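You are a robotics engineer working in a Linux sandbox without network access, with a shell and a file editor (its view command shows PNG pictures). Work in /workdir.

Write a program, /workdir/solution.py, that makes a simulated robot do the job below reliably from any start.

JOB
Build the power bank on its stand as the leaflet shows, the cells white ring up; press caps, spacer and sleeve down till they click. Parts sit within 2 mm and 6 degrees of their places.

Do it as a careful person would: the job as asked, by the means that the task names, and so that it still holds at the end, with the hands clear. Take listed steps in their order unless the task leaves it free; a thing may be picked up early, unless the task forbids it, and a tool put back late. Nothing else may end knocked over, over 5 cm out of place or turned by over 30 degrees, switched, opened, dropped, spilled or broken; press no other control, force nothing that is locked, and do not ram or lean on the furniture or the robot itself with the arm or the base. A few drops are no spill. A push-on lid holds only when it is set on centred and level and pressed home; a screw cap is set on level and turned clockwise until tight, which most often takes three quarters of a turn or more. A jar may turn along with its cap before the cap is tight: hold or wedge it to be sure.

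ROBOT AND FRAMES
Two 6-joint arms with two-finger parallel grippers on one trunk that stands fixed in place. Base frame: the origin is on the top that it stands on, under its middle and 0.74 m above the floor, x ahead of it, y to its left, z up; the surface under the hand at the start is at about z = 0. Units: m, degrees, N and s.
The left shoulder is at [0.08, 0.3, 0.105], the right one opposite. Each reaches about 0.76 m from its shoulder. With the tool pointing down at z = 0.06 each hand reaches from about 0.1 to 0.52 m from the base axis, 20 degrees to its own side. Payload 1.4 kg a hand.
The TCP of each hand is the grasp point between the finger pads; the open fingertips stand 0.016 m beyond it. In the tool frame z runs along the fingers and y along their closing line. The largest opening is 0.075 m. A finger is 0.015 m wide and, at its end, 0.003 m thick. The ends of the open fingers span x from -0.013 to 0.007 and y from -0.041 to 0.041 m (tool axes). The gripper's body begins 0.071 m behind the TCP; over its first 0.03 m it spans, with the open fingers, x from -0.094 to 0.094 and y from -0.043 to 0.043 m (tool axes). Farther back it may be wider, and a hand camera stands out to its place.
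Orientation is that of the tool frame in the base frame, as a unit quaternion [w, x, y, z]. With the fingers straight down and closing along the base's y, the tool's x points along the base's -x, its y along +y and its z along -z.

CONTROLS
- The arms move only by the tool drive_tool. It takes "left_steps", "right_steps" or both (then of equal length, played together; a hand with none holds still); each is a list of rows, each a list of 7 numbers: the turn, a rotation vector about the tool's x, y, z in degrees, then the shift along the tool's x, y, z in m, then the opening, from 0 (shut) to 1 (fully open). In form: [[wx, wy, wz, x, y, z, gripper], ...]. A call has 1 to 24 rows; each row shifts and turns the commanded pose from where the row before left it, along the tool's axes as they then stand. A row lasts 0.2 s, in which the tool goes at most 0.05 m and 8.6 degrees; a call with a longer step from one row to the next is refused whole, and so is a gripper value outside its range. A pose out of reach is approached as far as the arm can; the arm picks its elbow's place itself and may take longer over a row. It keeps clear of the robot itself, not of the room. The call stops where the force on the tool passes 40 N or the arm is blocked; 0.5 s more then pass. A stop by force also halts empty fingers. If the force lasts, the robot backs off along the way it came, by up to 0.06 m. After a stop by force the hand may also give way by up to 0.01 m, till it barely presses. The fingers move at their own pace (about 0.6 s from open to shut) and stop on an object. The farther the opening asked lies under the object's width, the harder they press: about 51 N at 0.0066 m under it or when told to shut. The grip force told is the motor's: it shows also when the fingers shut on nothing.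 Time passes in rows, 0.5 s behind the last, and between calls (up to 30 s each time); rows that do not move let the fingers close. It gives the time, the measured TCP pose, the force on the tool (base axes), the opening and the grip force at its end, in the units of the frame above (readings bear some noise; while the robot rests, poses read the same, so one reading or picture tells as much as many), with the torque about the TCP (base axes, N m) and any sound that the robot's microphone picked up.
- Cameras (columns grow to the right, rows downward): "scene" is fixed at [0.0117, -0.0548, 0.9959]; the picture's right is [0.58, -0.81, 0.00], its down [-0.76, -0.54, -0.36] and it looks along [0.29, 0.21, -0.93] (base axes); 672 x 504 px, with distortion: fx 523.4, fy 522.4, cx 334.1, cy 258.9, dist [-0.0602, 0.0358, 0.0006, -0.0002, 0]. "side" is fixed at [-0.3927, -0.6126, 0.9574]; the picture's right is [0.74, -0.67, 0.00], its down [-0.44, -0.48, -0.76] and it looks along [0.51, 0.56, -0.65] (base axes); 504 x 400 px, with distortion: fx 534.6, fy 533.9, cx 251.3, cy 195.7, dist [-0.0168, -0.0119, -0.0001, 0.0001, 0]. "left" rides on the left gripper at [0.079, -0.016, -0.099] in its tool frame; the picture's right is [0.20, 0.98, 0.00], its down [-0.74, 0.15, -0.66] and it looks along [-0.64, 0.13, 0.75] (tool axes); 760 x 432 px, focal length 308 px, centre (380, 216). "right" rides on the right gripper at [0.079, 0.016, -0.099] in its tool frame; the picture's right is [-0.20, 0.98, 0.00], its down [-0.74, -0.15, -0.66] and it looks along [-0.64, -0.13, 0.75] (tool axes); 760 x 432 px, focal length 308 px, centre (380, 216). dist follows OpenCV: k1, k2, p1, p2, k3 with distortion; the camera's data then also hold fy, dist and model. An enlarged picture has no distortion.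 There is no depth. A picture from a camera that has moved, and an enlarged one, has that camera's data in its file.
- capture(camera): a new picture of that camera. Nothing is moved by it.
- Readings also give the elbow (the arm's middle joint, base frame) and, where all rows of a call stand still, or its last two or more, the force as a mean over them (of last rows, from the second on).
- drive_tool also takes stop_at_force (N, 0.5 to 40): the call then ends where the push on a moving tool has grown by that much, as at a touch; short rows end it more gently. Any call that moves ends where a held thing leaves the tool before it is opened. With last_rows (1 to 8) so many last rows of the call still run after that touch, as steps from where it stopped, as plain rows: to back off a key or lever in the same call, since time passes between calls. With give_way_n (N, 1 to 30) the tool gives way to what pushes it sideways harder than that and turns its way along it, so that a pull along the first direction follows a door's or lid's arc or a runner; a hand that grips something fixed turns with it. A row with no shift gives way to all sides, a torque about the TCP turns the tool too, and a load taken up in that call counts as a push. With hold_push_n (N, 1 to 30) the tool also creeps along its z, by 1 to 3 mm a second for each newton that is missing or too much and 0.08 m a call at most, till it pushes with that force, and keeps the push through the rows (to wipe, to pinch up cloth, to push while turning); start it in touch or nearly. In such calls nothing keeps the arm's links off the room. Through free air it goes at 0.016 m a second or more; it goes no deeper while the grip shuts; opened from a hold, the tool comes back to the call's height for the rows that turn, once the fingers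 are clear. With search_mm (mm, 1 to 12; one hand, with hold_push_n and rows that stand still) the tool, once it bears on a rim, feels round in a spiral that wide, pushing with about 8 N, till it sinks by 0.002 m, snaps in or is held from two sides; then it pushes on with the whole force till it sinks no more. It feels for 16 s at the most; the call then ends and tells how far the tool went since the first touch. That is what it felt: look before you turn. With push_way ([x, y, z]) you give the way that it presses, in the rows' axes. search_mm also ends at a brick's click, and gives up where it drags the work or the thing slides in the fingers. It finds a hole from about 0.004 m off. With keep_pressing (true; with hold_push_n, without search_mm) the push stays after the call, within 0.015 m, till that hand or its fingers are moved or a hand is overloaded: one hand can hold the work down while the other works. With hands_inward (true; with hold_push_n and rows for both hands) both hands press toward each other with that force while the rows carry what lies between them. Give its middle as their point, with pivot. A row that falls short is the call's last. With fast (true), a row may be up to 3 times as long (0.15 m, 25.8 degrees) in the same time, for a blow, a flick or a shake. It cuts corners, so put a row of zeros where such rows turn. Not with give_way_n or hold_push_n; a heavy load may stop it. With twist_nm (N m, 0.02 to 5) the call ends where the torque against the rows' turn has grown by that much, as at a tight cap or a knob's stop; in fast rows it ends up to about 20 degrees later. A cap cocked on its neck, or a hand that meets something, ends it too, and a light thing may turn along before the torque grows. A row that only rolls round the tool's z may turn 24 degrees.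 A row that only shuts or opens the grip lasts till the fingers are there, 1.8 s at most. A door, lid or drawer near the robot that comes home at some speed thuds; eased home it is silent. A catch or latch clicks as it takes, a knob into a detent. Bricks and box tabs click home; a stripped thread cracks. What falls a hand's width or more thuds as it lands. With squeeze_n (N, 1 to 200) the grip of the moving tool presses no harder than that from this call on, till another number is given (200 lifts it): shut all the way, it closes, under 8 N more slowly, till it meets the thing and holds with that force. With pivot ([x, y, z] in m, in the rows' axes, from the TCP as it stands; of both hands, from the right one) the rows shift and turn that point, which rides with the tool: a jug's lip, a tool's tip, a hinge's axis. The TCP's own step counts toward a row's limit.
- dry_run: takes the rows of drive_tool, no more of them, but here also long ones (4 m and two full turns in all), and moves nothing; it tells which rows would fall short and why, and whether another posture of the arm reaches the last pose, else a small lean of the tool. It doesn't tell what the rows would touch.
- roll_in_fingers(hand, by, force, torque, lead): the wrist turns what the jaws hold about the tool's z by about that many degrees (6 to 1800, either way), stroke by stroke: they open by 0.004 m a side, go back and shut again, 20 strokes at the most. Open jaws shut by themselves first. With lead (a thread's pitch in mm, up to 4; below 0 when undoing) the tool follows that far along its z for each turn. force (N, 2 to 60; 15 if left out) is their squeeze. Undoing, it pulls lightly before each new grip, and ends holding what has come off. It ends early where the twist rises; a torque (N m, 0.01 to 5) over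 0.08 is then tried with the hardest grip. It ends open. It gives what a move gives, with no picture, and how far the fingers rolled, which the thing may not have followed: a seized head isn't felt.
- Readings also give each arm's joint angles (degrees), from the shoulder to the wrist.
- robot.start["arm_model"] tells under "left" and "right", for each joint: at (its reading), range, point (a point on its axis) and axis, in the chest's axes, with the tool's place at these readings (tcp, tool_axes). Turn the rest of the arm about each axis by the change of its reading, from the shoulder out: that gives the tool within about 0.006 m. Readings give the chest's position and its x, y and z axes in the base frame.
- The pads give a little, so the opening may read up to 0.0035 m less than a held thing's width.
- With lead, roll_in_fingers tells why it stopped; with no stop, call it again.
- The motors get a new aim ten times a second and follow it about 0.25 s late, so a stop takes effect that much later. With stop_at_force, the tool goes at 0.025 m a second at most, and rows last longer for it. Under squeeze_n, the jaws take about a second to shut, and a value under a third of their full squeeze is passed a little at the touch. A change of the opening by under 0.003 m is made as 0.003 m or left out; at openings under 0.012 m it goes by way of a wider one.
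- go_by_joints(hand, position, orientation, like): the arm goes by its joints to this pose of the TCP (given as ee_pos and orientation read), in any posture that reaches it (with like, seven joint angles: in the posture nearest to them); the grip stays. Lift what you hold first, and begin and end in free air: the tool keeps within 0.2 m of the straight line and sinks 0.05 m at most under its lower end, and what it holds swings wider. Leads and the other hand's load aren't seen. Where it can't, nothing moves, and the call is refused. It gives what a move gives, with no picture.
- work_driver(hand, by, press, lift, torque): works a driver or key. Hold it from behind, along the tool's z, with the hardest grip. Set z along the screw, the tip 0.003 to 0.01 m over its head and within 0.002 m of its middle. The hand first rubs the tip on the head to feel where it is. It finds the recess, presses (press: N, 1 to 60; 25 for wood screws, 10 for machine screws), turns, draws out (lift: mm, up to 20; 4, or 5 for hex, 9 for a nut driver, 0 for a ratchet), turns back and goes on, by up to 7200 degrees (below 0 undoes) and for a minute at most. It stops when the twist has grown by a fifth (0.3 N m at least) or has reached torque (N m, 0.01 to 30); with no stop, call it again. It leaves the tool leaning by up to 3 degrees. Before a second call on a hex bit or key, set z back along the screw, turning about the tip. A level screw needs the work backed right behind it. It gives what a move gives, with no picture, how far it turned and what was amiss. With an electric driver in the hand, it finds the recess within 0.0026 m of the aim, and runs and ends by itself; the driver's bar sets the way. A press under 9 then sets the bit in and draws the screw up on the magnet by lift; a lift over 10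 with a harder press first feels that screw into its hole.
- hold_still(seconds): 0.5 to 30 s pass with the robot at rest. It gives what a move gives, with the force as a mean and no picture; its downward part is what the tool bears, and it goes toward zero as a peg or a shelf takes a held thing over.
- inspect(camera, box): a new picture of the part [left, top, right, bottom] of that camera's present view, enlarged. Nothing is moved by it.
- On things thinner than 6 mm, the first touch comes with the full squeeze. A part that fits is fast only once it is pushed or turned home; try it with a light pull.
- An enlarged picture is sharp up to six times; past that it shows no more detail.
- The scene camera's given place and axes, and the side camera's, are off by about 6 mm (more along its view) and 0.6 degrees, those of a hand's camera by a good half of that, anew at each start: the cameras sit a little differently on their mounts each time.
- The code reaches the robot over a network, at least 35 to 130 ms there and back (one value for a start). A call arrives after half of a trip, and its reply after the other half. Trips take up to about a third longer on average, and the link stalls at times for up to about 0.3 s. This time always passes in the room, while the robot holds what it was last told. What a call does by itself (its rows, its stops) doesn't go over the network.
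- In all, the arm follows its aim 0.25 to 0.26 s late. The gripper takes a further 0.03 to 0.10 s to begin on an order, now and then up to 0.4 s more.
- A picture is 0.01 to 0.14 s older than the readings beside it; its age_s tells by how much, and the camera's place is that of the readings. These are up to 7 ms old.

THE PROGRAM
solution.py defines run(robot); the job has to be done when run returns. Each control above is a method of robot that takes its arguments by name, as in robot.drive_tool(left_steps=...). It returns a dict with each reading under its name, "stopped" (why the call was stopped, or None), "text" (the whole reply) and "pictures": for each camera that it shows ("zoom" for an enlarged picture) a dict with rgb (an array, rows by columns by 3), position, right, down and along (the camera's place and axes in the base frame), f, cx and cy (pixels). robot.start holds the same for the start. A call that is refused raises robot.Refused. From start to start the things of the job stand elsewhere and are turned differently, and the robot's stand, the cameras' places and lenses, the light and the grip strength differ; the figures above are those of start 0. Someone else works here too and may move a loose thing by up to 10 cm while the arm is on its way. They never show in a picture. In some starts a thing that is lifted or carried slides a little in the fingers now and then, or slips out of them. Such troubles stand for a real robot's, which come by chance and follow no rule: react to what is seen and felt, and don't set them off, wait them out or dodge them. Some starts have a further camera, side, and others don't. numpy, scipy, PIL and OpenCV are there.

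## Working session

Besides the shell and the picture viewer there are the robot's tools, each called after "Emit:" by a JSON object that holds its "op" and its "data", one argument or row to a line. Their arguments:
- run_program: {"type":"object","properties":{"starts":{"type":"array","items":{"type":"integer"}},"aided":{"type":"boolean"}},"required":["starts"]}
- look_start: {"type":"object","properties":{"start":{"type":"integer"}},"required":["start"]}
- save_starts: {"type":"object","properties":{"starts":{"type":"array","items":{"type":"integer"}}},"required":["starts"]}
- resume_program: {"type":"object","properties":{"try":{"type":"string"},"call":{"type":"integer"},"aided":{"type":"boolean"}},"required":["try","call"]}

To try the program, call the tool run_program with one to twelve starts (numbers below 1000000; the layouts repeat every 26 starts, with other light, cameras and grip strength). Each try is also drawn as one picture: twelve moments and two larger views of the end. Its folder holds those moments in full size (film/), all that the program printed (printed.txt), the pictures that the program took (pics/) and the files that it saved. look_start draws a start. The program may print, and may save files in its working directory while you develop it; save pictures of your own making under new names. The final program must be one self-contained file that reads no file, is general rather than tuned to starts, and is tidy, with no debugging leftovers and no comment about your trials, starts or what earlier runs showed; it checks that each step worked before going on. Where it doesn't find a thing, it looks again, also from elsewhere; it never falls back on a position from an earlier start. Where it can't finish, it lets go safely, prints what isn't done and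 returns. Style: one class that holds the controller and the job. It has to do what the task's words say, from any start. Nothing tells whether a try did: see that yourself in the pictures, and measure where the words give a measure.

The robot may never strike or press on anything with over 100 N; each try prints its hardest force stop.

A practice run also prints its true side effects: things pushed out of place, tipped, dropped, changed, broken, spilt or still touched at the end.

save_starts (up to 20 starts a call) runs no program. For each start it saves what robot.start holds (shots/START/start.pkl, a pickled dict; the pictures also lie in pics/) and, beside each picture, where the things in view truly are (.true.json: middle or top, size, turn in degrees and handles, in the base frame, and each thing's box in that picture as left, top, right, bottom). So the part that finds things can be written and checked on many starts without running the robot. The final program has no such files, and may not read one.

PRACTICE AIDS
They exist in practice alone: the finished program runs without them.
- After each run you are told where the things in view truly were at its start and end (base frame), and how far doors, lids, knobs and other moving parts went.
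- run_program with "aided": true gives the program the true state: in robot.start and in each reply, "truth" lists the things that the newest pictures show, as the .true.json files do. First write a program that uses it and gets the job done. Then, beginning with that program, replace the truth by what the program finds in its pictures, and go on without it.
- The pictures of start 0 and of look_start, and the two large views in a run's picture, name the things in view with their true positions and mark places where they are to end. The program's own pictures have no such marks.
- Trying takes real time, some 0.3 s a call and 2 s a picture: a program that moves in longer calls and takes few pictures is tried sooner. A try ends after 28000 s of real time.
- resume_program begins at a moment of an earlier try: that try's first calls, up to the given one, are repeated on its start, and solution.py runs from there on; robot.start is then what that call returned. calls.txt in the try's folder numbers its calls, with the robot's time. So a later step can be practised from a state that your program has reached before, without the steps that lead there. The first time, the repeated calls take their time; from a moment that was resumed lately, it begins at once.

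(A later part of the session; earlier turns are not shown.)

```bash
cd /workdir; sed -n 1,260p src/i_handle.py
```

```text
    # ------------------------------------------------------------ handling

    def look(self, hand, things, zoom=True):
        view = self.photograph(hand.camera, things if zoom else ())
        return [self.observe(view, thing) for thing in things]

    def feel(self, view, thing, least, *slips):
        """Observes a held thing that may have slid in the fingers, by so many times the usual slip."""
        return self.observe(view, thing, least, [finger_spread(thing.pose, SLIP * k ** 2) for k in slips])

    def regard(self, hand, X, asides):
        """Takes the held thing to the pose X, or so far aside of it, and looks how it sits in the fingers."""
        thing = hand.held
        postures = [self.posture(hand, shift(z=abs(aside) / 4) @ X @ shift(y=aside) @ inv(thing.pose)) for aside in asides]
        for q in sorted(postures, key=lambda q: excess(0.012 - self.clearance(hand, q), 0.004) + np.abs(q - hand.read).sum()):
            self.travel(hand, q)
            if self.feel(self.photograph(hand.camera, [thing]), thing, 0.68, 0.4, 1.5):
                return
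            if self.feel(self.photograph(hand.camera), thing, 0.75, 2.5):
                return
        raise Trouble(f'the {thing.kind} sits badly in the fingers')

    def watch(self, hand):
        """Looks at the held thing close to its place, where the dark foot cap is lost in its own shadow."""
        thing, guides = hand.held, self.guides(hand.held)
        view = self.photograph(hand.camera, [thing] + guides[:1])
        if thing.kind != 'foot cap':
            self.feel(view, thing, 0.7, 0.05, 1)
        return [self.observe(view, guide) for guide in guides]

    def lose(self, hand):
        thing, hand.held = hand.held, None
        self.miss(thing)

    def unsure(self, thing, across, up, tilt, spin):
        """Widens the estimate of a thing at rest: mm and degrees in the base's axes."""
        X = self.pose(thing)
        self.loosen(thing, level_spread(X, across, across, up, tilt, tilt, 0.01 if thing.kind == 'cell' and X[2, 2] > 0.7 else spin))

    def rise(self, hand, height):
        X = self.pose(hand)
        self.glide(hand, frame(p=height * (EZ if hand.held else upward(X))) @ X, 0.04)

    def hover(self, hand, thing, grip, height):
        """Takes the hand to a height over its grip, and makes sure that the thing is still there."""
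        self.attempt = (hand.name, X := self.pose(thing) @ grip)
        self.park(self.mate(hand))
        self.travel(hand, self.posture(hand, frame(p=upward(X) * (height + min(2 * self.doubt(hand, thing), 0.03))) @ X))
        if self.doubt(hand, hand.camera) > 0.003:
            self.study_fingers(hand)
        self.unsure(thing, 3, 0.3, 0.2, 3)
        view = self.photograph(hand.camera)
        if not self.observe(view, thing, 0.6, (STILL, level_spread(self.pose(thing), 8, 8, 5, 0.5, 0.5, 3))):
            self.miss(thing)
            raise Trouble(f'the {thing.kind} is not where it was')

    def centre(self, hand, thing, above, within):
        """Brings the open fingers to a pose over the thing, evenly on both sides of it."""
        self.move(hand, [self.posture(hand, above())], 0.3)
        self.look(hand, [thing])
        for _ in range(3):
            if abs(offset(above(), self.pose(hand))[1]) < within:
                break
            self.approach(hand, self.posture(hand, above()))

    def close_on(self, hand, thing, width, leeway=0.0):
        """Shuts the fingers, and tells whether they have met the thing where it is that wide."""
        self.grip(hand, 0, squeeze_n=thing.part.squeeze)
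        self.note('width', thing, self.width(hand))
        hand.bite = self.width(hand)
        return -4 * MM < hand.bite - width < 2 * MM + leeway

    def pick(self, leg):
        hand, thing, entry = leg.hand, leg.thing, leg.grip @ leg.skew
        self.relabel(thing, leg.turn)

        def over(height):
            X = self.pose(thing) @ entry
            return frame(p=height * upward(X)) @ X

        askew = np.abs(rotvec(leg.skew[:3, :3]))
        width = leg.width + askew @ [0.01, 0, 0.02]
        depth = depth_of(self.pose(thing), thing.shape, entry) + askew[0] * width / 2
        q = np.array([self.posture(hand, over(height)) for height in (0, 0.015, 0.03)])
        near = [thing] + self.built() * (thing.parent is self.stand)
        hand.opening = max(width + np.array([0.03, 0.024, 0.019, 0.014]),
                           key=lambda w: min(self.clearance(hand, q, near, w).min(), 0.005) + (0.05 - askew[0]) * w)
        self.hover(hand, thing, entry, min(depth, 0.04) + 0.03)
        self.centre(hand, thing, lambda: over(depth + 0.012), 0.2 * (hand.opening - width))
        grounded = max(1.5 * MM - tip_height(over(0), hand.opening), 0)
        self.lower(hand, over(grounded), (0.7 if thing.part.thin else 2.5) * MM)
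        if grounded > 0.5 * MM:
            self.glide(hand, shift(z=-0.003) @ over(0), 0.012, scatter=None)
        if not self.close_on(hand, thing, leg.width, width - leg.width):
            self.grip(hand, max(self.width(hand), width) + 0.012)
            self.rise(hand, depth + 0.02)
            if thing.strayed:
                self.miss(thing)
            raise Trouble(f'the {thing.kind} was not gripped well')
        halfway = offset(leg.grip, entry) / 2
        X = inv(nudge(leg.grip, halfway + offset(entry, self.relative(thing, hand)[0]) * [1, 0, 1, 0, 1, 0]))
        seated = thing.parent is self.stand
        thing.home = None if seated or thing.strayed or askew.any() else self.pose(thing)
        self.take(hand, thing, X, spread(1, 0.3, 1, 1, 1.5, 0.5) + np.diag(np.r_[0.005 * askew[[0, 0, 0]], askew / 2] ** 2))
        self.rise(hand, 0.025 + seated * thing.part.lead)

    def take(self, hand, thing, X, cov):
        self.restart(thing, hand, X, finger_spread(X, cov))
        hand.held = thing

    def hand_over(self, giver):
        """Turns the held thing over by passing it to the other hand, and gives that hand."""
        thing, taker = giver.held, self.mate(giver)
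        X, grip, width = self.meeting(giver)
        self.attempt = (giver.name, X)
        self.travel(giver, self.posture(giver, X))
        self.feel(self.photograph(giver.camera, [thing]), thing, 0.68, 0.4, 1.5)
        taker.opening = width + 0.024

        def before(distance):
            return self.pose(thing) @ grip @ shift(z=-distance)

        self.travel(taker, self.posture(taker, before(0.07)))
        for hand in self.hands:
            self.loosen(hand, np.diag(np.r_[OFFSETS / 4, np.zeros(6)] ** 2))
        self.look(taker, [thing], zoom=False)
        self.centre(taker, thing, lambda: before(0.025), 0.002)
        self.glide(taker, before(0), 0.015)
        self.look(taker, [thing])
        for _ in range(4):
            miss = offset(before(0), self.pose(taker))
            self.note('met', miss)
            if np.all(np.abs(miss[:3]) < np.array([3, 3, 1.2]) * MM):
                break
            self.approach(taker, self.posture(taker, before(0)))
        X = inv(nudge(grip, offset(before(0), self.pose(taker)) * [1, 0, 1, 0, 1, 0]))
        if not self.close_on(taker, thing, width):
            self.grip(taker, width + 0.024)
            self.glide(taker, before(0.07))
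            self.park(taker)
            raise Trouble(f'the {thing.kind} was not taken over')
        giver.held, thing.home = None, None
        self.take(taker, thing, X, spread(1.5, 0.5, 1.5, 2, 2, 2))
        self.grip(giver, self.width(giver) + 0.016)
        self.glide(giver, self.pose(giver) @ shift(z=-0.07), 0.04)
        self.park(giver)
        return taker

    def set_aside(self, hand):
        """Stands the held thing on the table, from where it can be fetched with a better grip."""
        self.feel(self.photograph(hand.camera), hand.held, 0.68, 0.4, 1.5)
        spot, cost = self.resting_spot(hand)
        if cost > PASSING and hand.held.kind != 'sleeve':
            hand = self.hand_over(hand)
            spot, _ = self.resting_spot(hand)
        self.park(self.mate(hand))
        self.put_down(hand, spot)

    def release(self, hand, parent, gap=0.007):
        """Opens the fingers and draws them up till they are clear of the thing."""
        thing, hand.held = hand.held, None
        depth = depth_of(self.pose(thing), thing.shape, inv(thing.pose))
        self.attach(thing, parent)
        self.grip(hand, self.width(hand) + gap)
        self.rise(hand, depth + 0.02)
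        return thing

    def put_down(self, hand, spot):
        thing = hand.held
        self.attempt = (hand.name, spot @ inv(thing.pose))
        self.travel(hand, self.posture(hand, shift(z=0.025) @ spot @ inv(thing.pose)))
        self.feel(self.photograph(hand.camera, [thing]), thing, 0.68, 0.4, 1.5)
        self.glide(hand, shift(z=0.008) @ spot @ inv(thing.pose))
        self.glide(hand, shift(z=-0.005) @ spot @ inv(thing.pose), 0.012, scatter=None)
        X = self.pose(thing)
        self.release(hand, None, 0.012)
        self.settle(hand, thing, shift(*(X - spot)[:2, 3]) @ spot)

    def settle(self, hand, thing, X):
        """Looks where a thing that was let go at the pose X has come to rest."""
        self.restart(thing, None, X, STILL)
        self.unsure(thing, 5, 0.4, 0.3, 3)
        if not self.look(hand, [thing], zoom=False)[0]:
            self.miss(thing)
            raise Trouble(f'the {thing.kind} is not where it was set down')

    def relabel(self, thing, T):
        """Gives the thing other axes in which it has the same shape."""
        self.redefine(thing, thing.parent, thing.pose @ T, adjoint(inv(T)) @ np.eye(len(self.cov))[thing.slot])

    # ------------------------------------------------------------ the lying sleeve

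    def hook(self, hand, sleeve, end, dip, pinch):
        """Tips up that end of the lying sleeve with one finger, and pinches its wall."""
        hand.opening = BITE * np.tan(DIPS[dip]) + 0.012
        self.hover(hand, sleeve, end @ BEFORE[dip, pinch], 0.03)
        self.centre(hand, sleeve, lambda: self.pose(sleeve) @ end @ BEFORE[dip, pinch], 0.002)
        X = self.pose(sleeve) @ end
        self.glide(hand, X @ HOOKED[dip, pinch], 0.015)
        self.note('hooked', offset(X @ HOOKED[dip, pinch], self.pose(hand)))
        self.follow(hand, [self.posture(hand, X @ hooking(DIPS[dip], share) @ PINCHES[pinch]) for share in eased(16)], None)
        self.grip(hand, 0, squeeze_n=sleeve.part.squeeze)
        self.note('width', sleeve, self.width(hand))
        self.restart(sleeve, hand, inv(end @ RIM @ PINCHES[pinch]), spread(2, 0.5, 3, 2, 3, 1))
        hand.held, hand.bite, sleeve.home = sleeve, 0.0, None
        self.rise(hand, 0.02)
        if not self.feel(self.photograph(hand.camera), sleeve, 0.6, 0, 1):
            self.grip(hand, hand.opening + 0.03)
            self.lose(hand)
            raise Trouble('the sleeve was not caught')

    def lay_down(self, hand, spot, end, dip, pinch):
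        """Sets the far edge of the pinched sleeve on the table and lowers it about that edge."""
        sleeve, X = hand.held, spot @ end
        self.travel(hand, self.posture(hand, shift(z=0.02) @ X @ TIPPED[dip, pinch]))
        self.glide(hand, shift(z=-0.002) @ X @ TIPPED[dip, pinch], 0.02, scatter=None)
        hand.held = None
        self.restart(sleeve, None, spot, STILL)
        self.grip(hand, BITE * np.tan(DIPS[dip]) + 0.012)
        self.follow(hand, [self.posture(hand, X @ hooking(DIPS[dip], share) @ PINCHES[pinch]) for share in 1 - eased(16)], None)
        self.glide(hand, X @ BEFORE[dip, pinch])
        self.rise(hand, 0.03)
        self.settle(hand, sleeve, spot)

    def stand_up(self, sleeve):
        """Sets the lying sleeve upright. Where its top end is hard to get at, it is first laid down the other way round."""
        for hand in self.hands:
            self.park(hand)
        self.read_label(self.photograph(self.scene, [sleeve]), sleeve)
        costs = np.array([self.hook_costs(sleeve, self.pose(sleeve) @ end) + extra for end, extra in zip(ENDS, (0, 12))])
        other_end, h, dip, pinch = np.unravel_index(costs.argmin(), costs.shape)
        self.note('HOOK', other_end, h, dip, pinch, costs.min() / 1000, costs[1 - other_end].min() / 1000)
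        hand = self.hands[h]
        self.hook(hand, sleeve, ENDS[other_end], dip, pinch)
        if other_end:
            spot, dip = self.turning_spot(hand, pinch)
            self.lay_down(hand, spot, ENDS[1], dip, pinch)
        else:
            self.set_aside(hand)

    # ------------------------------------------------------------ fitting

    def guides(self, thing):
        """The built parts that show the thing's place: of the cells, the two that are nearest to it."""
        cells = sorted(self.built('cell'), key=lambda t: np.linalg.norm(self.relative(t, thing)[0][:2, 3]))
        return [t for kind in thing.part.guides for t in (cells[:2] if kind == 'cell' else self.built(kind)) if t is not thing]

    def place_of(self, thing, seat, height=0.0):
        """The thing's pose at a height over its seat, going by where the part that takes it really sits."""
        base = self.built(thing.part.guides[0])[0]
        origin, stand = self.pose(base) @ inv(base.seat), self.pose(self.stand)
        axes = stand @ turn(EZ, yaw_of(inv(stand) @ origin)) @ seat
        return frame(axes[:3, :3], apply(origin, seat[:3, 3] + EZ * thing.part.lead)) @ shift(z=height - thing.part.lead)

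    def misfit(self, thing, seat):
        """How far the thing is off its seat: sideways at its worse end, in height, and in tilt."""
        miss = offset(self.place_of(thing, seat), self.pose(thing))
        self.note('misfit', thing, miss)
        return sideways(miss, thing.shape), miss[2], np.linalg.norm(miss[3:5])
```

```bash
cd /workdir; sed -n 261,520p src/i_handle.py; cat dev/dbg.py dev/mk.py
```

```text
    def crossing(self, hand, entry, q):
        """The posture, and the held thing's miss, when the shoulder alone lowers it from q to its entry."""
        q = q.copy()
        for _ in range(3):
            X = forward(hand.base, np.array([q, q + [0, 1e-4, 0, 0, 0, 0]]) + hand.error.sum(0))
            z = (inv(entry) @ X @ hand.held.pose)[:, 2, 3]
            q[1] -= z[0] * 1e-4 / (z[1] - z[0])
        return q, offset(entry, forward(hand.base, q + hand.error.sum(0)) @ hand.held.pose)

    def align(self, hand, seat):
        """Sets all joints but the shoulder for the entry, so that the last descent needs that joint alone.
        Each round turns just the joints whose own scatter is less than the miss that they mend."""
        thing = hand.held
        weights = np.array([1, 1, 0, 0.03, 0.03, lever(thing.shape)]) / MM
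        goal = self.posture(hand, self.place_of(thing, seat, thing.part.lead) @ inv(thing.pose))
        goal[1] -= 0.008 / self.reach(hand)
        for attempt in range(12):
            self.approach(hand, goal)
            self.watch(hand)
            entry = self.place_of(thing, seat, thing.part.lead)
            posture, miss = self.crossing(hand, entry, hand.read)
            self.note('align', thing, miss, sideways(miss, thing.shape))
            if sideways(miss, thing.shape) < (0.7 + 0.05 * attempt) * MM and np.linalg.norm(miss[3:5]) < 1.3 * DEG:
                break
            rates = np.array([self.crossing(hand, entry, hand.read + 1e-3 * e)[1] - miss for e in np.eye(6)]).T / 1e-3
            goal = hand.read + best_turns(rates * weights[:, None], miss * weights)
            gap = (self.crossing(hand, entry, goal)[0][1] - goal[1]) * self.reach(hand)
            if not 0.0055 < gap < 0.013:
                goal[1] += (gap - 0.008) / self.reach(hand)
        return posture[1]

    def push(self, hand):
        return self.reading[hand.name + '_contact_force'][2]

    def sink(self, hand, seat, shoulder):
        """Lowers the held thing by the shoulder, past the given angle, till it is in or bears on something."""
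        part, shoulder_only = hand.held.part, np.eye(6)[1]
        self.follow(hand, hand.read + np.outer(eased(8), shoulder_only * (shoulder - hand.read[1] + part.sink / self.reach(hand))), None)
        for _ in range(8):
            inside = self.misfit(hand.held, seat)[1] < part.lead - part.sink + 0.5 * MM
            if inside or self.push(hand) > (8 if part.sink > 2 * MM else 3):
                break
            self.send(hand, [hand.aim + shoulder_only * 0.003 / self.reach(hand)])

    def insert(self, hand, seat):
        """Brings the held thing down onto its seat; lifts it again where it lands on a rim."""
        thing, part = hand.held, hand.held.part
        self.attempt = (hand.name, self.place_of(thing, seat) @ inv(thing.pose))
        for _ in range(3):
            self.regard(hand, self.place_of(thing, seat, part.lead + 0.02), (0.065, -0.065))
            view = self.photograph(hand.camera)
            if thing.kind == 'cell' and thing.strayed and self.read_ends([view], thing):
                raise Trouble('the cell is upside down')
            if not any([self.observe(view, guide, 0.6, (STILL, SHOVE)[:1 + (guide is self.stand)]) for guide in self.guides(thing)]):
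                raise Trouble('the stand is not in sight')
            self.sink(hand, seat, self.align(hand, seat))
            self.watch(hand)
            aside, height, _ = self.misfit(thing, seat)
            if aside < 1.6 * MM if part.sink <= 2 * MM else aside < 3.5 * MM and height < part.lead - part.sink / 2:
                if part.lead > 0.01:
                    self.glide(hand, self.place_of(thing, seat, -0.004) @ inv(thing.pose), 0.015, scatter=None)
                return
            self.rise(hand, max(part.lead - height, 0) + 0.015)
        raise Trouble(f'the {thing.kind} does not go in')

    def press(self, hand):
        """Sends the command on down past what the tool bears on, till it clicks or pushes hard enough."""
        X, clicks = forward(hand.base, hand.aim), self.clicks
        step = np.clip(0.07 * self.reach(hand) ** 2, 0.004, 0.012)
        self.unsure(self.stand, 1, 0, 0, 0.5)
        try:
            for depth in np.arange(1, 15) * step:
                self.send(hand, [inverse(hand.base, shift(z=-depth) @ X)] * 2)
                self.note('press', depth, self.push(hand) / 1000, self.pose(hand)[2, 3])
                if self.clicks > clicks or self.push(hand) > 32:
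                    break
            self.send(hand, [inverse(hand.base, shift(z=-d) @ X) for d in np.linspace(depth, 0, 4)[1:]])
        except Trouble:
            if 'force' not in str(self.reading['stopped']):
                raise

    def tap(self, hand, thing, grip, along):
        """Presses a cap home with the fingertips, so far along it from its middle."""
        height, gap = np.multiply(thing.part.press, MM)
        corners = apply(grip, [(6 * MM, 0, TIP), (-5 * MM, 0, TIP)])
        touch = shift(*EZ * height + EX * along - (corners[corners[:, 2].argmin()] if abs(grip[0, 2]) > 0.1 else corners.mean(0))) @ grip
        self.grip(hand, gap, squeeze_n=20)
        self.glide(hand, shift(z=0.012) @ self.pose(thing) @ touch)
        self.look(hand, self.guides(thing)[:1] + [thing] * (thing.kind != 'foot cap'))
        self.lower(hand, shift(z=0.002) @ self.pose(thing) @ touch, 0.01)
        self.glide(hand, shift(z=-0.004) @ self.pose(thing) @ touch, 0.012, scatter=None)
        self.press(hand)
        self.rise(hand, 0.03)
        self.grip(hand, 0.045)

    def check(self, hand, thing, seat):
        """Looks whether the thing, let go, is on its seat. The foot cap doesn't show in the stand's dark pocket."""
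        self.restart(thing, self.stand, inv(self.pose(self.stand)) @ self.place_of(thing, seat, 1 * MM), STILL)
        self.unsure(thing, 1.5, 2.5, 2, 1.5)
        if thing.kind == 'foot cap':
            return self.look(hand, [self.stand])[0]
        view = self.photograph(hand.camera, self.guides(thing) + [thing])
        for guide in self.guides(thing):
            self.observe(view, guide)
        if not self.observe(view, thing, 0.6, (STILL, spread(5, 5, 5, 6, 5, 0.01 if thing.kind == 'cell' else 5))):
            self.miss(thing)
            raise Trouble(f'the {thing.kind} is not where it was let go')
        aside, height, tilt = self.misfit(thing, seat)
        return aside < 2.5 * MM and height < 3 * MM and tilt < 4 * DEG

    def fit(self, hand, seat):
        """Fits the held thing. A part that snaps in is home when it has clicked, any other when it is seen to be."""
        thing, part, clicks, grip = hand.held, hand.held.part, self.clicks, inv(hand.held.pose)
        try:
            self.insert(hand, seat)
            if part.press == 'held' and self.clicks == clicks:
                self.press(hand)
            self.release(hand, self.stand)
        except Trouble:
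            if thing.last is None or np.linalg.norm(apply(inv(self.pose(self.stand) @ seat), thing.last)[:2]) > 0.008:
                raise
            print(f'The {thing.kind} has slipped out right over its place.')
            thing.last = None
            self.grip(hand, 0.045)
            self.rise(hand, 0.025)
        home = self.clicks > clicks or self.check(hand, thing, seat)
        if part.press:
            for along in (0, 0.3, -0.3) * (home and part.press != 'held'):
                if self.clicks == clicks:
                    self.tap(hand, thing, grip, along * (thing.shape.high[0] - 0.006))
            home = self.clicks > clicks
        self.note('fitted', thing, home, self.clicks - clicks)
        if not home:
            raise Trouble(f'the {thing.kind} is not home')
        thing.seat = seat
        if part.press:
            self.restart(thing, self.stand, seat, spread(0.3, 0.3, 0.3, 0.3, 0.2, 0.3))
        else:
            self.expect(self.stand, thing, seat, 0.6, 0.6, 0.6, 1, 0.5, 0.7)

    # ------------------------------------------------------------ the job

    def loose(self, part):
        """The loose parts of a kind; where none is known, it is looked for from ever other places."""
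        for bearings in LOOKOUTS:
            if things := [t for t in self.found(part.kind) if t.seat is None]:
                return things
            self.look_around(bearings)
        raise Trouble(f'no {part.kind} is in sight')

    def fetch(self, part):
        """Gets a loose part of this kind into a hand that can fit it; gives the hand and the seat."""
        things = self.loose(part)
        for _ in range(6):
            if part.kind == 'sleeve' and self.pose(things[0])[2, 2] < 0.7:
                self.stand_up(things[0])
                continue
            leg = min((self.plan(t) for t in things), key=lambda leg: leg.cost)
            self.note('plan', leg)
            things = [leg.thing]
            self.pick(leg)
            if leg.seat is not None:
                return leg.hand, leg.seat
            self.set_aside(leg.hand)
        raise Trouble(f'the {part.kind} cannot be brought to the stand')

    def look_around(self, bearings):
        """Swings the folded arms to the bearings, and looks what has gone from its place and where it is."""
        for hand, bearing in zip(self.hands, bearings):
            self.park(hand, bearing)
        views = [self.kept(self.photograph(hand.camera)) for hand in self.hands] + [self.overview()]
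        for thing in self.found():
            if thing is self.stand:
                self.observe(views[-1], thing, 0.7, (STILL, SHOVE, 50 * SHOVE))
            elif thing.parent is None and self.gone(views[-1], thing):
                self.miss(thing)
        self.search(views)
        for thing in self.things:
            if thing.last is not None or thing.pose is None and thing.part.seats:
                self.track_down(thing, views)

    def let_go(self):
        """Draws the hands back from whatever they are close to, and sets down what they hold."""
        for hand in self.hands:
            if hand.held and self.width(hand) < 0.4 * hand.bite:
                self.lose(hand)
            if self.clearance(hand, hand.read) < 0:
                self.rise(hand, 0.03)
            if hand.held and hand.held.home is None:
                self.set_aside(hand)
            elif hand.held:
                self.put_down(hand, hand.held.home)

    def recover(self):
        """After a trouble: notes the grip that failed, frees the hands, and looks what has changed."""
        self.failures += [self.attempt] * bool(self.attempt)
        self.attempt = None
        self.let_go()
        self.look_around(LOOKOUTS[0])

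    def install(self, part):
        for attempt in range(10):
            try:
                if attempt:
                    self.recover()
                return self.fit(*self.fetch(part))
            except self.setbacks as trouble:
                print(f'{part.kind}: {trouble}')
                self.note('TROUBLE', str(trouble))
        raise Trouble(f'the {part.kind} could not be fitted')

    def build(self):
        for part in PARTS.values():
            while len(self.built(part.kind)) < len(part.seats):
                self.install(part)
                self.note('done', part)

    def withdraw(self):
        """Sets down whatever is still held, and folds the arms away from the stand."""
        for _ in range(3):
            try:
                self.let_go()
                for hand in self.hands:
                    self.park(hand, -45 if self.pose(self.stand)[1, 3] / hand.base[1] > 1.2 else 60)
                return
            except self.setbacks as trouble:
                print(f'withdrawing: {trouble}')

    def note(self, *what):
        pass

    def run(self):
        try:
            self.survey()
            try:
                self.build()
            finally:
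                self.withdraw()
        except self.setbacks as trouble:
            print(f'Giving up: {trouble}.')
        missing = [part.kind for part in PARTS.values() if len(self.built(part.kind)) < len(part.seats)]
        print('Not fitted: ' + ', '.join(missing) + '.' if missing else 'The power bank is built.')


def run(robot):
    PowerBankBuilder(robot).run()
from lib import *
import lib,os
U=np.array([MM]*3+[DEG]*3)
class Counter:
    def __init__(s,robot,n=0): s._r=robot; s.n=n; s.start=robot.start; s.Refused=robot.Refused; s.last=robot.start; s.truth={}
    def __getattr__(s,k):
        f=getattr(s._r,k)
        def g(**kw):
            s.n+=1; r=f(**kw)
            if r.get('truth'): s.seen=r['truth']
            if 'text' in r and k not in('inspect','capture'):
                t=[l for l in r['text'].split('\n') if not l.startswith(('left_','right_','chest','clock','truth','stops so far')) and 'allow a turn' not in l]
                if any(t): LOG('   TEXT',' | '.join(t)[:300])
            return r
        return g
_log=[None]
def LOG(*a):
    if _log[0] is None: _log[0]=open('log.txt','w')
    print(*a,file=_log[0],flush=True)
def f2(a,n=2): return '['+' '.join(f'{x:.{n}f}' for x in np.ravel(a))+']'
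def pack(v): return Record(**{**{k:x for k,x in v.__dict__.items() if k not in('tints','coarse')},'image':cv2.imencode('.jpg',np.clip(v.image*.8,0,255).astype(np.uint8),[1,97,cv2.IMWRITE_JPEG_SAMPLING_FACTOR,cv2.IMWRITE_JPEG_SAMPLING_FACTOR_444])[1]})
class Dev(PowerBankBuilder):
    keep=True
    def __init__(s,robot):
        super().__init__(Counter(robot)); s.obs=[]
    def note(s,what,*a):
        n=s.robot.n
        if what in('observe','fingers','adopt'):
            view,thing,Z,fit,good=a
            LOG(n,what,thing.kind,getattr(view.camera,'name','kept'),'f%d'%view.f,'OK' if good else 'NO',*(['None'] if fit is None else ['m%.2f s%.2f'%(fit.match,fit.share),f2(offset(Z,fit.pose)/U,1)]))
            if s.keep and view.image.shape[0]<1000:
                if not hasattr(view,'id'):
                    view.id=len(glob.glob('view*.jpg')); cv2.imwrite('view%03d.jpg'%view.id,np.clip(view.image[...,::-1]*.8,0,255).astype(np.uint8),[1,96])
                with open('obs.pkl','ab') as f: pickle.dump(dict(n=n,id=view.id,f=view.f,centre=view.centre,kind=thing.kind,Z=Z,fit=fit,good=good,held=any(thing.parent is h for h in s.hands),built=getattr(thing,'seat',None) is not None,
                    blockers=[(Y,next((k for k in MODELS if MODELS[k] is m),None) or m.bodies[0][0][0,1]*2-.00036,g) for Y,m,g in (s.blockers(view,thing,Z) if what!='fingers' else [])]),f)
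        elif what=='closeup':
            if s.keep:
                s.views=[pack(v) for v in a[1]+a[2]+a[3]]; s.extra=(s.things.index(a[0]) if False else [t is a[0] for t in s.things].index(True),a[4],s.true(a[0])); s.snap('close%d'%n); s.views=None
        elif what=='route': LOG(n,'route',a[0].name,'%.1f'%(a[1]*1e3),f2(np.array(a[2])[:,:3]/DEG,0))
        elif what=='plan':
            l=a[0]; g=s.pose(l.thing)@l.turn@l.grip@l.skew; LOG(n,'PLAN',l.thing.kind,f2(s.pose(l.thing)[:3,3]*1e3,0),'tilt %.0f'%(tilt_of(s.pose(l.thing))/DEG),l.hand.name,'w%.0f'%(l.width*1e3),'skew',f2(rotvec(l.skew[:3,:3])[::2]/DEG,0),'tip',f2(apply(l.grip,EZ*TIP)*1e3,0),'lean %.0f roll %.0f cost %.1f'%(np.arcsin(-g[2,0])/DEG,np.arcsin(g[2,1])/DEG,l.cost),'seat %.0f/%d'%(l.seat[0,3]*1e3,l.seat[0,0]) if l.seat is not None else 'aside')
        elif what=='misfit': LOG(n,what,a[0].kind,f2(a[1]/U,1),'F',f2([s.push(h) for h in s.hands if h.held],1))
        elif what=='done': s.tell(a[0].kind); s.snap('%s%d'%(a[0].kind.replace(' ',''),len(s.built(a[0].kind))))
        else: LOG(n,what,*[x.kind if hasattr(x,'kind') else f2(x/U) if np.shape(x)==(6,) else f2(x*1e3,0) if np.shape(x)==(3,) else '%.2f'%(x*1e3) if isinstance(x,float) else x for x in a])
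    def follow(s,hand,goals,scatter=2.,**o):
        r0=hand.read
        try: super().follow(hand,goals,scatter,**o)
        finally: LOG(s.robot.n,'   mv',hand.name[0],len(goals),'t%.0f'%s.reading['clock'],'d',f2((goals[-1]-r0)/DEG,1),'miss',f2((hand.read-goals[-1])/DEG),'F',f2(s.reading[hand.name+'_contact_force'],1))
    def send(s,hand,aims,**o):
        r0,a0=hand.read,hand.aim
        try: super().send(hand,aims,**o)
        finally:
            if s.keep:
                with open('moves.pkl','ab') as f: pickle.dump(dict(n=s.robot.n,hand=hand.name,r0=r0,a0=a0,aims=np.array(aims),r1=hand.read,held=hand.held and hand.held.kind,F=s.reading[hand.name+'_contact_force'],T=s.reading[hand.name+'_torque'],who=[sys._getframe(k).f_code.co_name for k in (1,2,3,4)],stop=s.reading['stopped'],sag=hand.sag,fr=hand.friction,t=s.reading['clock']),f)
    def search(s,views):
        if not isinstance(s.robot,Record):
            s.views=[pack(v) for v in views]
            s.snap('search%d'%s.robot.n); s.views=None
        return super().search(views)
    def true(s,t):
        T=[u for u in getattr(s.robot,'seen',None) or [] if KIND.get(u['name'])==t.kind]
        if not T or t.pose is None: return None
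        c=apply(s.pose(t),t.shape.middle); u=min(T,key=lambda u:np.linalg.norm(c-u['centre']))
        LOG('   TRUTH',t.kind,f2(np.array(u['centre'])*1e3,0),'z',u['foot_top_z'],'yaw',u['yaw'],'tilt',u.get('tilt'),'| est',f2(c*1e3,0),'yaw %.0f tilt %.0f'%(yaw_of(s.pose(t))/DEG,tilt_of(s.pose(t))/DEG)); return u
    def identify(s,t,*a):
        r=super().identify(t,*a); LOG(s.robot.n,'IDENT',r); s.true(t); return r
    def tell(s,*kinds):
        T=getattr(s.robot,'seen',None)
        if not T: return
        st=[t for t in T if 'stand' in t['name']]
        if st: s.tstand=st[0]
        S=inv(flat(*s.tstand['centre'][:2],0,s.tstand['yaw']*DEG))
        for t in T:
            c=apply(S,t['centre'])
            if KIND.get(t['name']) in kinds and np.linalg.norm(c[:2])<.07: LOG('   TRUE',KIND[t['name']],f2(c*1e3,1),t['foot_top_z'],'yaw',(t['yaw']-s.tstand['yaw']+90)%180-90,'tilt',t.get('tilt'))
    def snap(s,tag):
        r=s.robot; s.robot=None; s.n=r.n; fl=s.field; s.field=None; rd=s.reading; s.reading={k:v for k,v in rd.items() if k!='pictures'}
        pickle.dump(s.__dict__,open(f'state_{tag}.pkl','wb')); s.robot=r; s.field=fl; s.reading=rd; LOG('SNAP',tag,r.n)
    @classmethod
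    def load(c,robot,path):
        s=c.__new__(c); s.__dict__=pickle.load(open(path,'rb')); s.robot=Counter(robot,s.n) if robot else Record(n=0)
        for t in s.things:
            t.shape=MODELS[t.kind]; t.part=PARTS[t.kind]
            if not hasattr(t,'seat'): t.seat=np.eye(4) if t.kind=='stand' else None if not t.built else min((x@F for x in t.part.seats for F in FLIPS),key=lambda X:np.abs(X-t.pose).sum())
        if not any(t.kind=='holder' for t in s.things): s.things.insert(7,s.new_node('holder',None,None,np.eye(6),shape=MODELS['holder'],part=PARTS['holder'],seat=None,last=None))
        s.__dict__.setdefault('clicks',0); s.__dict__.setdefault('failures',[]); s.__dict__.setdefault('attempt',None); s.__dict__.setdefault('cards',np.zeros(COLUMNS.shape[:2],bool))
        for t in s.things: t.__dict__.setdefault('last',None); t.__dict__.setdefault('tried',[]); t.__dict__.setdefault('strayed',False)
        for h in s.hands:
            h.__dict__.setdefault('anchored',True)
            if not hasattr(h,'lag_cov'): h.lag_cov=np.tile(np.diag([0.3 * DEG, 0.15 * DEG]) ** 2, (6, 1, 1))
        for v in getattr(s,'views',None) or []: v.image=cv2.imdecode(v.image,1).astype(np.float32)/.8
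        if not robot: s.keep=False
        elif 'left_joint angles' in robot.start:
            old=s.reading; s.reading=robot.start
            d=max(np.abs(s.joints(h.name)-h.read).max()/DEG+100*abs(s.width(h)-old[h.name+'_width'])*5 for h in s.hands); LOG('LOAD diff %.2f'%d)
            assert d<2,'replay diverged %.1f'%d
            s.take_reading(robot.start)
        else: s.reading=dict(s.reading)
        return s

class Dropper(Dev):
    """opens the fingers somewhere on a carry"""
    chance=0.; rng=np.random.default_rng()
    def send(s,hand,aims,**o):
        who=[sys._getframe(k).f_code.co_name for k in (1,2,3,4) ]
        if hand.held and s.chance and ('rise' in who or 'travel' in who) and s.rng.random()<(s.chance*.25 if 'rise' in who else s.chance):
            k=s.rng.integers(min(3,len(aims)-1),len(aims)); rows=[]; keep=hand.opening; s.chance=0
            X=forward(hand.base,np.array([hand.aim]+list(aims[:k+2])))
            for j,(A,B) in enumerate(zip(X,X[1:])):
                d=offset(A,B); rows.append([*(d[3:]/DEG).tolist(),*d[:3].tolist(),(keep if j<k-1 else s.width(hand)+.005)/.075])
            for f in range(0,len(rows),24): s.take_reading(s.robot.drive_tool(**{hand.name+'_steps':rows[f:f+24]}))
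            hand.aim=aims[:k+2][-1]; hand.opening=s.width(hand); LOG(s.robot.n,'INJECT',who[2:],k,len(aims),s.reading['text'].count('thud'))
            s.lose(hand); raise Trouble('injected drop')
        return super().send(hand,aims,**o)
    only=None
    def loose(s,part): return [s.only] if s.only is not None else super().loose(part)
"""mk.py RUN [from-part] : redo the survey from saved views with the present code, then mock the build"""
from mock import *
def resurvey(run):
    d='/workdir/runs/'+run; b=Dev.load(None,sorted(glob.glob(d+'/state_search*.pkl'),key=os.path.getmtime)[0]); V=b.views; b.search(V)
    for v in V: b.carve(v)
    b.views=None; b.__class__=Mock; b.robot=Fake(b); return b
def skip(b,upto):
    for p in PARTS.values():
        if p.kind==upto: break
        for t,seat in zip([t for t in b.things if t.kind==p.kind],p.seats): b.restart(t,b.stand,seat,spread(*[.3]*6)); t.seat=seat
if __name__=='__main__':
    for run in sys.argv[2:]:
        LOG('==',run); b=resurvey(run); skip(b,sys.argv[1])
        try: b.install(PARTS[sys.argv[1]]) if sys.argv[1]=='sleeve' else b.build()
        except Trouble as e: print(e)
```

```bash
cd /workdir; cat dev/mock.py dev/lib.py dev/ed.py dev/make.py dev/sol_full.py dev/sol_drop.py dev/lg.sh; cat /tmp/runs.txt; grep -n -A25 '== 040_start2' /tmp/mock.log | cut -c1-170 | head -60
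```

```text
from ana import *
import dbg
dbg._log[0]=open('/tmp/mock.log','w')
import inspect
exec(inspect.getsource(inverse).replace('def inverse','def inverse2').replace('0.98','0.9999'))
class Fake:
    Refused=KeyError
    def __init__(s,b):
        s.b=b; s.n=0; s.r=dict(b.reading); s.cmd={h.name:forward(h.base,h.aim) for h in b.hands}; s.q={h.name:h.read.copy() for h in b.hands}
    def go_by_joints(s,**kw): return dict(s.r,text='')
    def drive_tool(s,**kw):
        s.n+=1
        for h in BASES:
            rows=kw.get(h+'_steps',[]); assert len(rows)<=24
            for r in rows:
                assert np.linalg.norm(r[:3])<=8.6 and np.linalg.norm(r[3:6])<=.05 and 0<=r[6]<=1,r
                s.cmd[h]=nudge(s.cmd[h],np.r_[r[3:6],np.array(r[:3])*DEG]); c=inverse2(BASES[h],s.cmd[h])
                if not slack(c)>-1.5*DEG: LOG('OUT OF REACH',f2(c/DEG)); s.r['text']='out of reach'; s.cmd[h]=forward(BASES[h],s.q[h]); return dict(s.r)
                s.q[h]=np.clip(s.q[h],c-FRICTION,c+FRICTION); s.r['clock']+=.2
                s.r[h+'_width']=r[6]*.075 if r[6] else getattr(s.b,'expected',0)
            q=s.q[h]/DEG*SIGNS[h]+[0,0,90,0,90,0]; s.r[h+'_joint angles']=list(np.insert(q,2,0).round(1))
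        s.r['text']=''; s.r['stopped']=None; return dict(s.r)
class Mock(Dev):
    def photograph(s,camera,things=()): s.robot.n+=1; return Record(camera=camera)
    def read_label(s,v,t): pass
    def study_fingers(s,h): pass
    def press(s,hand): s.clicks+=1
    def observe(s,view,thing,least=.6,moves=None): s.expect(view.camera,thing,s.relative(view.camera,thing)[0],.2,.2,.2,.2,.2,.2); return True
    def carve(s,v): pass
    def close_on(s,hand,thing,w,*a): s.expected=w; return super().close_on(hand,thing,w,*a)
    def snap(s,t): pass
def mock(path):
    b=Mock.load(None,path); b.robot=Fake(b); return b
import glob,pickle,time,sys
import linecache
_src=''.join(open(_f).read() for _f in sorted(glob.glob('/workdir/src/*.py'))); linecache.cache['ALL']=(len(_src),None,_src.splitlines(True),'ALL'); exec(compile(_src,'ALL','exec'))
np.set_printoptions(precision=3,suppress=True,linewidth=200)
from mont import mont
from tr import truth
KIND={'steel assembly stand':'stand','black foot cap':'foot cap','copper contact plate':'plate','white cell spacer':'spacer','purple round cell':'cell','red cell bridge':'bridge','green charger board':'board','blue metal sleeve':'sleeve','grey top cap':'top cap','orange dust cap':'dust cap'}
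def rpose(r,h):
    w,x,y,z=r[h+'_orientation']; return frame(Rotation.from_quat([x,y,z,w]).as_matrix(),r[h+'_ee_pos'])
def mkview(c,gain=None):
    g=table_gain(c['rgb']) if gain is None else gain
    if g is None: g=np.ones(3,np.float32)
    return Record(image=c['rgb'].astype(np.float32)*g.astype(np.float32),f=c['f'],centre=np.array([c['cx'],c['cy']])-.5,pose=camera_pose(c),gain=g)
def draw(v,items,k=1,gamma=1):
    im=(255*np.clip(v.image[...,::-1]/255,0,1)**gamma).astype(np.uint8)
    if k!=1: im=cv2.resize(im,None,fx=k,fy=k,interpolation=cv2.INTER_CUBIC)
    im=np.ascontiguousarray(im)
    for it in items:
        X,sh=it[:2]; P=outline(v,X,sh,4/k,it[2] if len(it)>2 else ())[0]
        for p in np.round((pixels(v,apply(X,P))+.5)*k-.5).astype(int): im[p[1],p[0]]=(0,255,255)
    return im
def cropat(v,X,im,half,k=1):
    c=pixels(v,X[:3,3])*k; return cv2.getRectSubPix(im,(2*half[0],2*half[1]),(float(round(c[0])),float(round(c[1]))))
def tpose(t):
    k=KIND[t['name']]; x,y,z=t['centre']
    if k=='sleeve' and t['foot_top_z'][1]-t['foot_top_z'][0]<.05:
        return flat(x,y,.0147,t['yaw']*DEG)@turn(EX,np.pi/2)@shift(z=-.043)
    return flat(x,y,t['foot_top_z'][0],t['yaw']*DEG)
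def sub(f,a,b):
    import glob
    f=glob.glob('/workdir/src/'+f+'*.py')[0]
    s=open(f).read(); assert s.count(a)==1,(f,a[:60],s.count(a)); open(f,'w').write(s.replace(a,b))
def between(f,a,z,b):
    """replace from the start of a up to (not including) z"""
    import glob
    f=glob.glob('/workdir/src/'+f+'*.py')[0]
    s=open(f).read(); assert s.count(a)==1,(f,a[:60],s.count(a)); i=s.index(a); j=s.index(z,i+1) if z else len(s); open(f,'w').write(s[:i]+b+s[j:])
"""make.py [out] : concatenates src/ into one file without the logging hook"""
import glob,re,sys,ast
s=''.join(open(f).read() for f in sorted(glob.glob('/workdir/src/*.py')))
s=s.replace("\n    def note(self, *what):\n        pass\n","")
s=re.sub(r"^ *self\.note\(.*\)\n","",s,flags=re.M)
assert 'note(' not in s
ast.parse(s)
open(sys.argv[1] if len(sys.argv)>1 else '/workdir/solution.py','w').write(s)
print(len(s.splitlines()),'lines; longest',max(map(len,s.splitlines())))
import sys; sys.path.insert(0,'/workdir/dev')
from dbg import *
def run(robot):
    b=Dev(robot); b.survey(); b.snap('survey')
    try: b.build()
    except Trouble as e: print(e)
import sys; sys.path.insert(0,'/workdir/dev')
from dbg import *
KINDS=["dust cap","plate","board","dust cap","foot cap","cell"]
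def run(robot):
    b=Dropper(robot); b.survey(); b.snap('survey')
    for kind in KINDS:
        part=PARTS[kind]; t=None
        try:
            things=[t for t in b.found(kind) if not hasattr(t,'done')]
            leg=min((b.plan(t) for t in things),key=lambda l:l.cost); b.note('plan',leg); t=leg.thing; t.done=1
            b.pick(leg)
            b.chance=1
            X=b.pose(b.stand)@leg.seat@shift(y=.065,z=.1) if leg.seat is not None else shift(z=.1)@b.resting_spot(leg.hand)[0]
            b.travel(leg.hand,b.posture(leg.hand,X@inv(t.pose)))
        except (Trouble,robot.Refused) as e: LOG('TROUBLE',e)
        b.chance=0
        for attempt in range(3):
            try:
                b.recover()
                if t is None or t.pose is None: continue
                b.only=t
                hand,seat=b.fetch(part)
                b.regard(hand,b.pose(b.stand)@seat@shift(z=.06),(0.065,-0.065)); b.true(t)
                LOG('FETCHED',kind); print('fetched',kind,attempt)
                b.put_down(hand,b.resting_spot(hand)[0]); b.true(t)
                break
            except (Trouble,robot.Refused) as e: LOG('TROUBLE2',e); print(kind,e)
        try: b.let_go()
        except (Trouble,robot.Refused) as e: LOG('TROUBLE3',e)
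        for t in b.things:
            if t.last is not None: t.last=None; t.pose=shift(z=-1) if t.pose is None else t.pose; t.done=1
#!/bin/bash
# lg.sh run [from] [to] : condensed log
awk -v a=${2:-0} -v b=${3:-99999} '{if($1+0>0)n=$1} n>=a&&n<=b' runs/$1/log.txt | grep -vE " (kept|scene) f|TEXT stops so far: [0-9]*, the hardest at [0-9]* N$" | grep -vE "${X:-   mv|allow a|route|observe|lowered|adopt|fingers}" | cut -c1-${W:-130}
039_start0 035_start1 040_start2 040_start3 036_start4 045_start5 045_start6 033_start7 040_start8 036_start9 033_start10 039_start11 039_start14 036_start17 017_start19 033_start21
806:== 040_start2
807-0 adopt stand kept f307 OK m0.88 s1.00 [0.0 0.0 0.0 0.0 0.0 0.0]
808-0 observe stand scene f1923 OK m0.76 s1.00 [20.9 19.2 4.5 0.5 -0.7 2.5]
809-0 observe stand kept f307 OK m0.83 s1.00 [-0.1 -15.7 7.5 -0.9 -1.7 1.1]
810-0 observe stand kept f307 NO None
811-0 observe stand scene f1923 NO m0.16 s1.00 [21.5 16.9 -1.7 0.4 -0.5 3.0]
812-0 adopt plate kept f307 OK m1.00 s1.00 [0.0 0.0 0.0 0.0 0.0 0.0]
813-0 observe plate scene f1923 NO m0.36 s1.00 [53.0 20.7 6.6 0.5 -1.5 1.1]
814-0 observe plate kept f307 NO m0.15 s1.00 [-7.4 -21.6 -6.7 -0.9 0.8 -0.7]
815-0 observe plate scene f1923 NO m0.10 s1.00 [23.5 -79.3 36.8 -1.9 -1.2 -6.8]
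816-0 adopt sleeve scene f1923 OK m0.84 s1.00 [0.0 0.0 0.0 0.0 0.0 0.0]
817-0 observe sleeve kept f307 OK m0.84 s0.89 [-35.8 -1.3 -0.1 0.4 -0.8 0.2]
818-0 observe sleeve kept f307 OK m0.88 s0.42 [-37.3 0.2 5.7 -0.3 -1.6 -0.1]
819-0 observe sleeve kept f307 NO None
820-0 observe sleeve scene f1923 NO m0.23 s1.00 [0.1 0.4 -0.3 -0.0 0.1 0.2]
821-0 adopt top cap scene f1923 OK m1.00 s1.00 [0.0 0.0 0.0 0.0 0.0 0.0]
822-0 observe top cap scene f1923 OK m1.00 s1.00 [0.5 -0.1 -1.7 -0.0 -0.1 0.0]
823-0 observe top cap kept f307 OK m0.73 s0.38 [-37.7 -28.4 0.7 0.1 0.2 -2.7]
824-0 observe top cap kept f307 OK m0.90 s1.00 [5.1 -7.0 9.2 -0.1 0.6 -4.4]
825-0 adopt bridge scene f1923 OK m0.99 s1.00 [0.0 0.0 0.0 0.0 0.0 0.0]
826-0 observe bridge kept f307 OK m0.77 s0.78 [5.2 -27.4 -0.5 -1.3 0.5 -1.2]
827-0 observe bridge kept f307 OK m1.00 s0.18 [-0.3 -0.1 -1.4 0.3 0.1 0.5]
828-0 observe bridge scene f1923 OK m0.94 s1.00 [-0.2 0.5 1.3 -0.0 -0.0 -0.0]
829-0 adopt board scene f1923 OK m0.91 s1.00 [0.0 0.0 0.0 0.0 0.0 0.0]
830-0 observe board kept f307 OK m0.87 s1.00 [-26.3 -17.1 -0.4 0.2 0.4 -1.4]
831-0 observe board scene f1923 OK m0.75 s1.00 [-0.1 0.3 0.5 0.0 -0.1 0.1]
```

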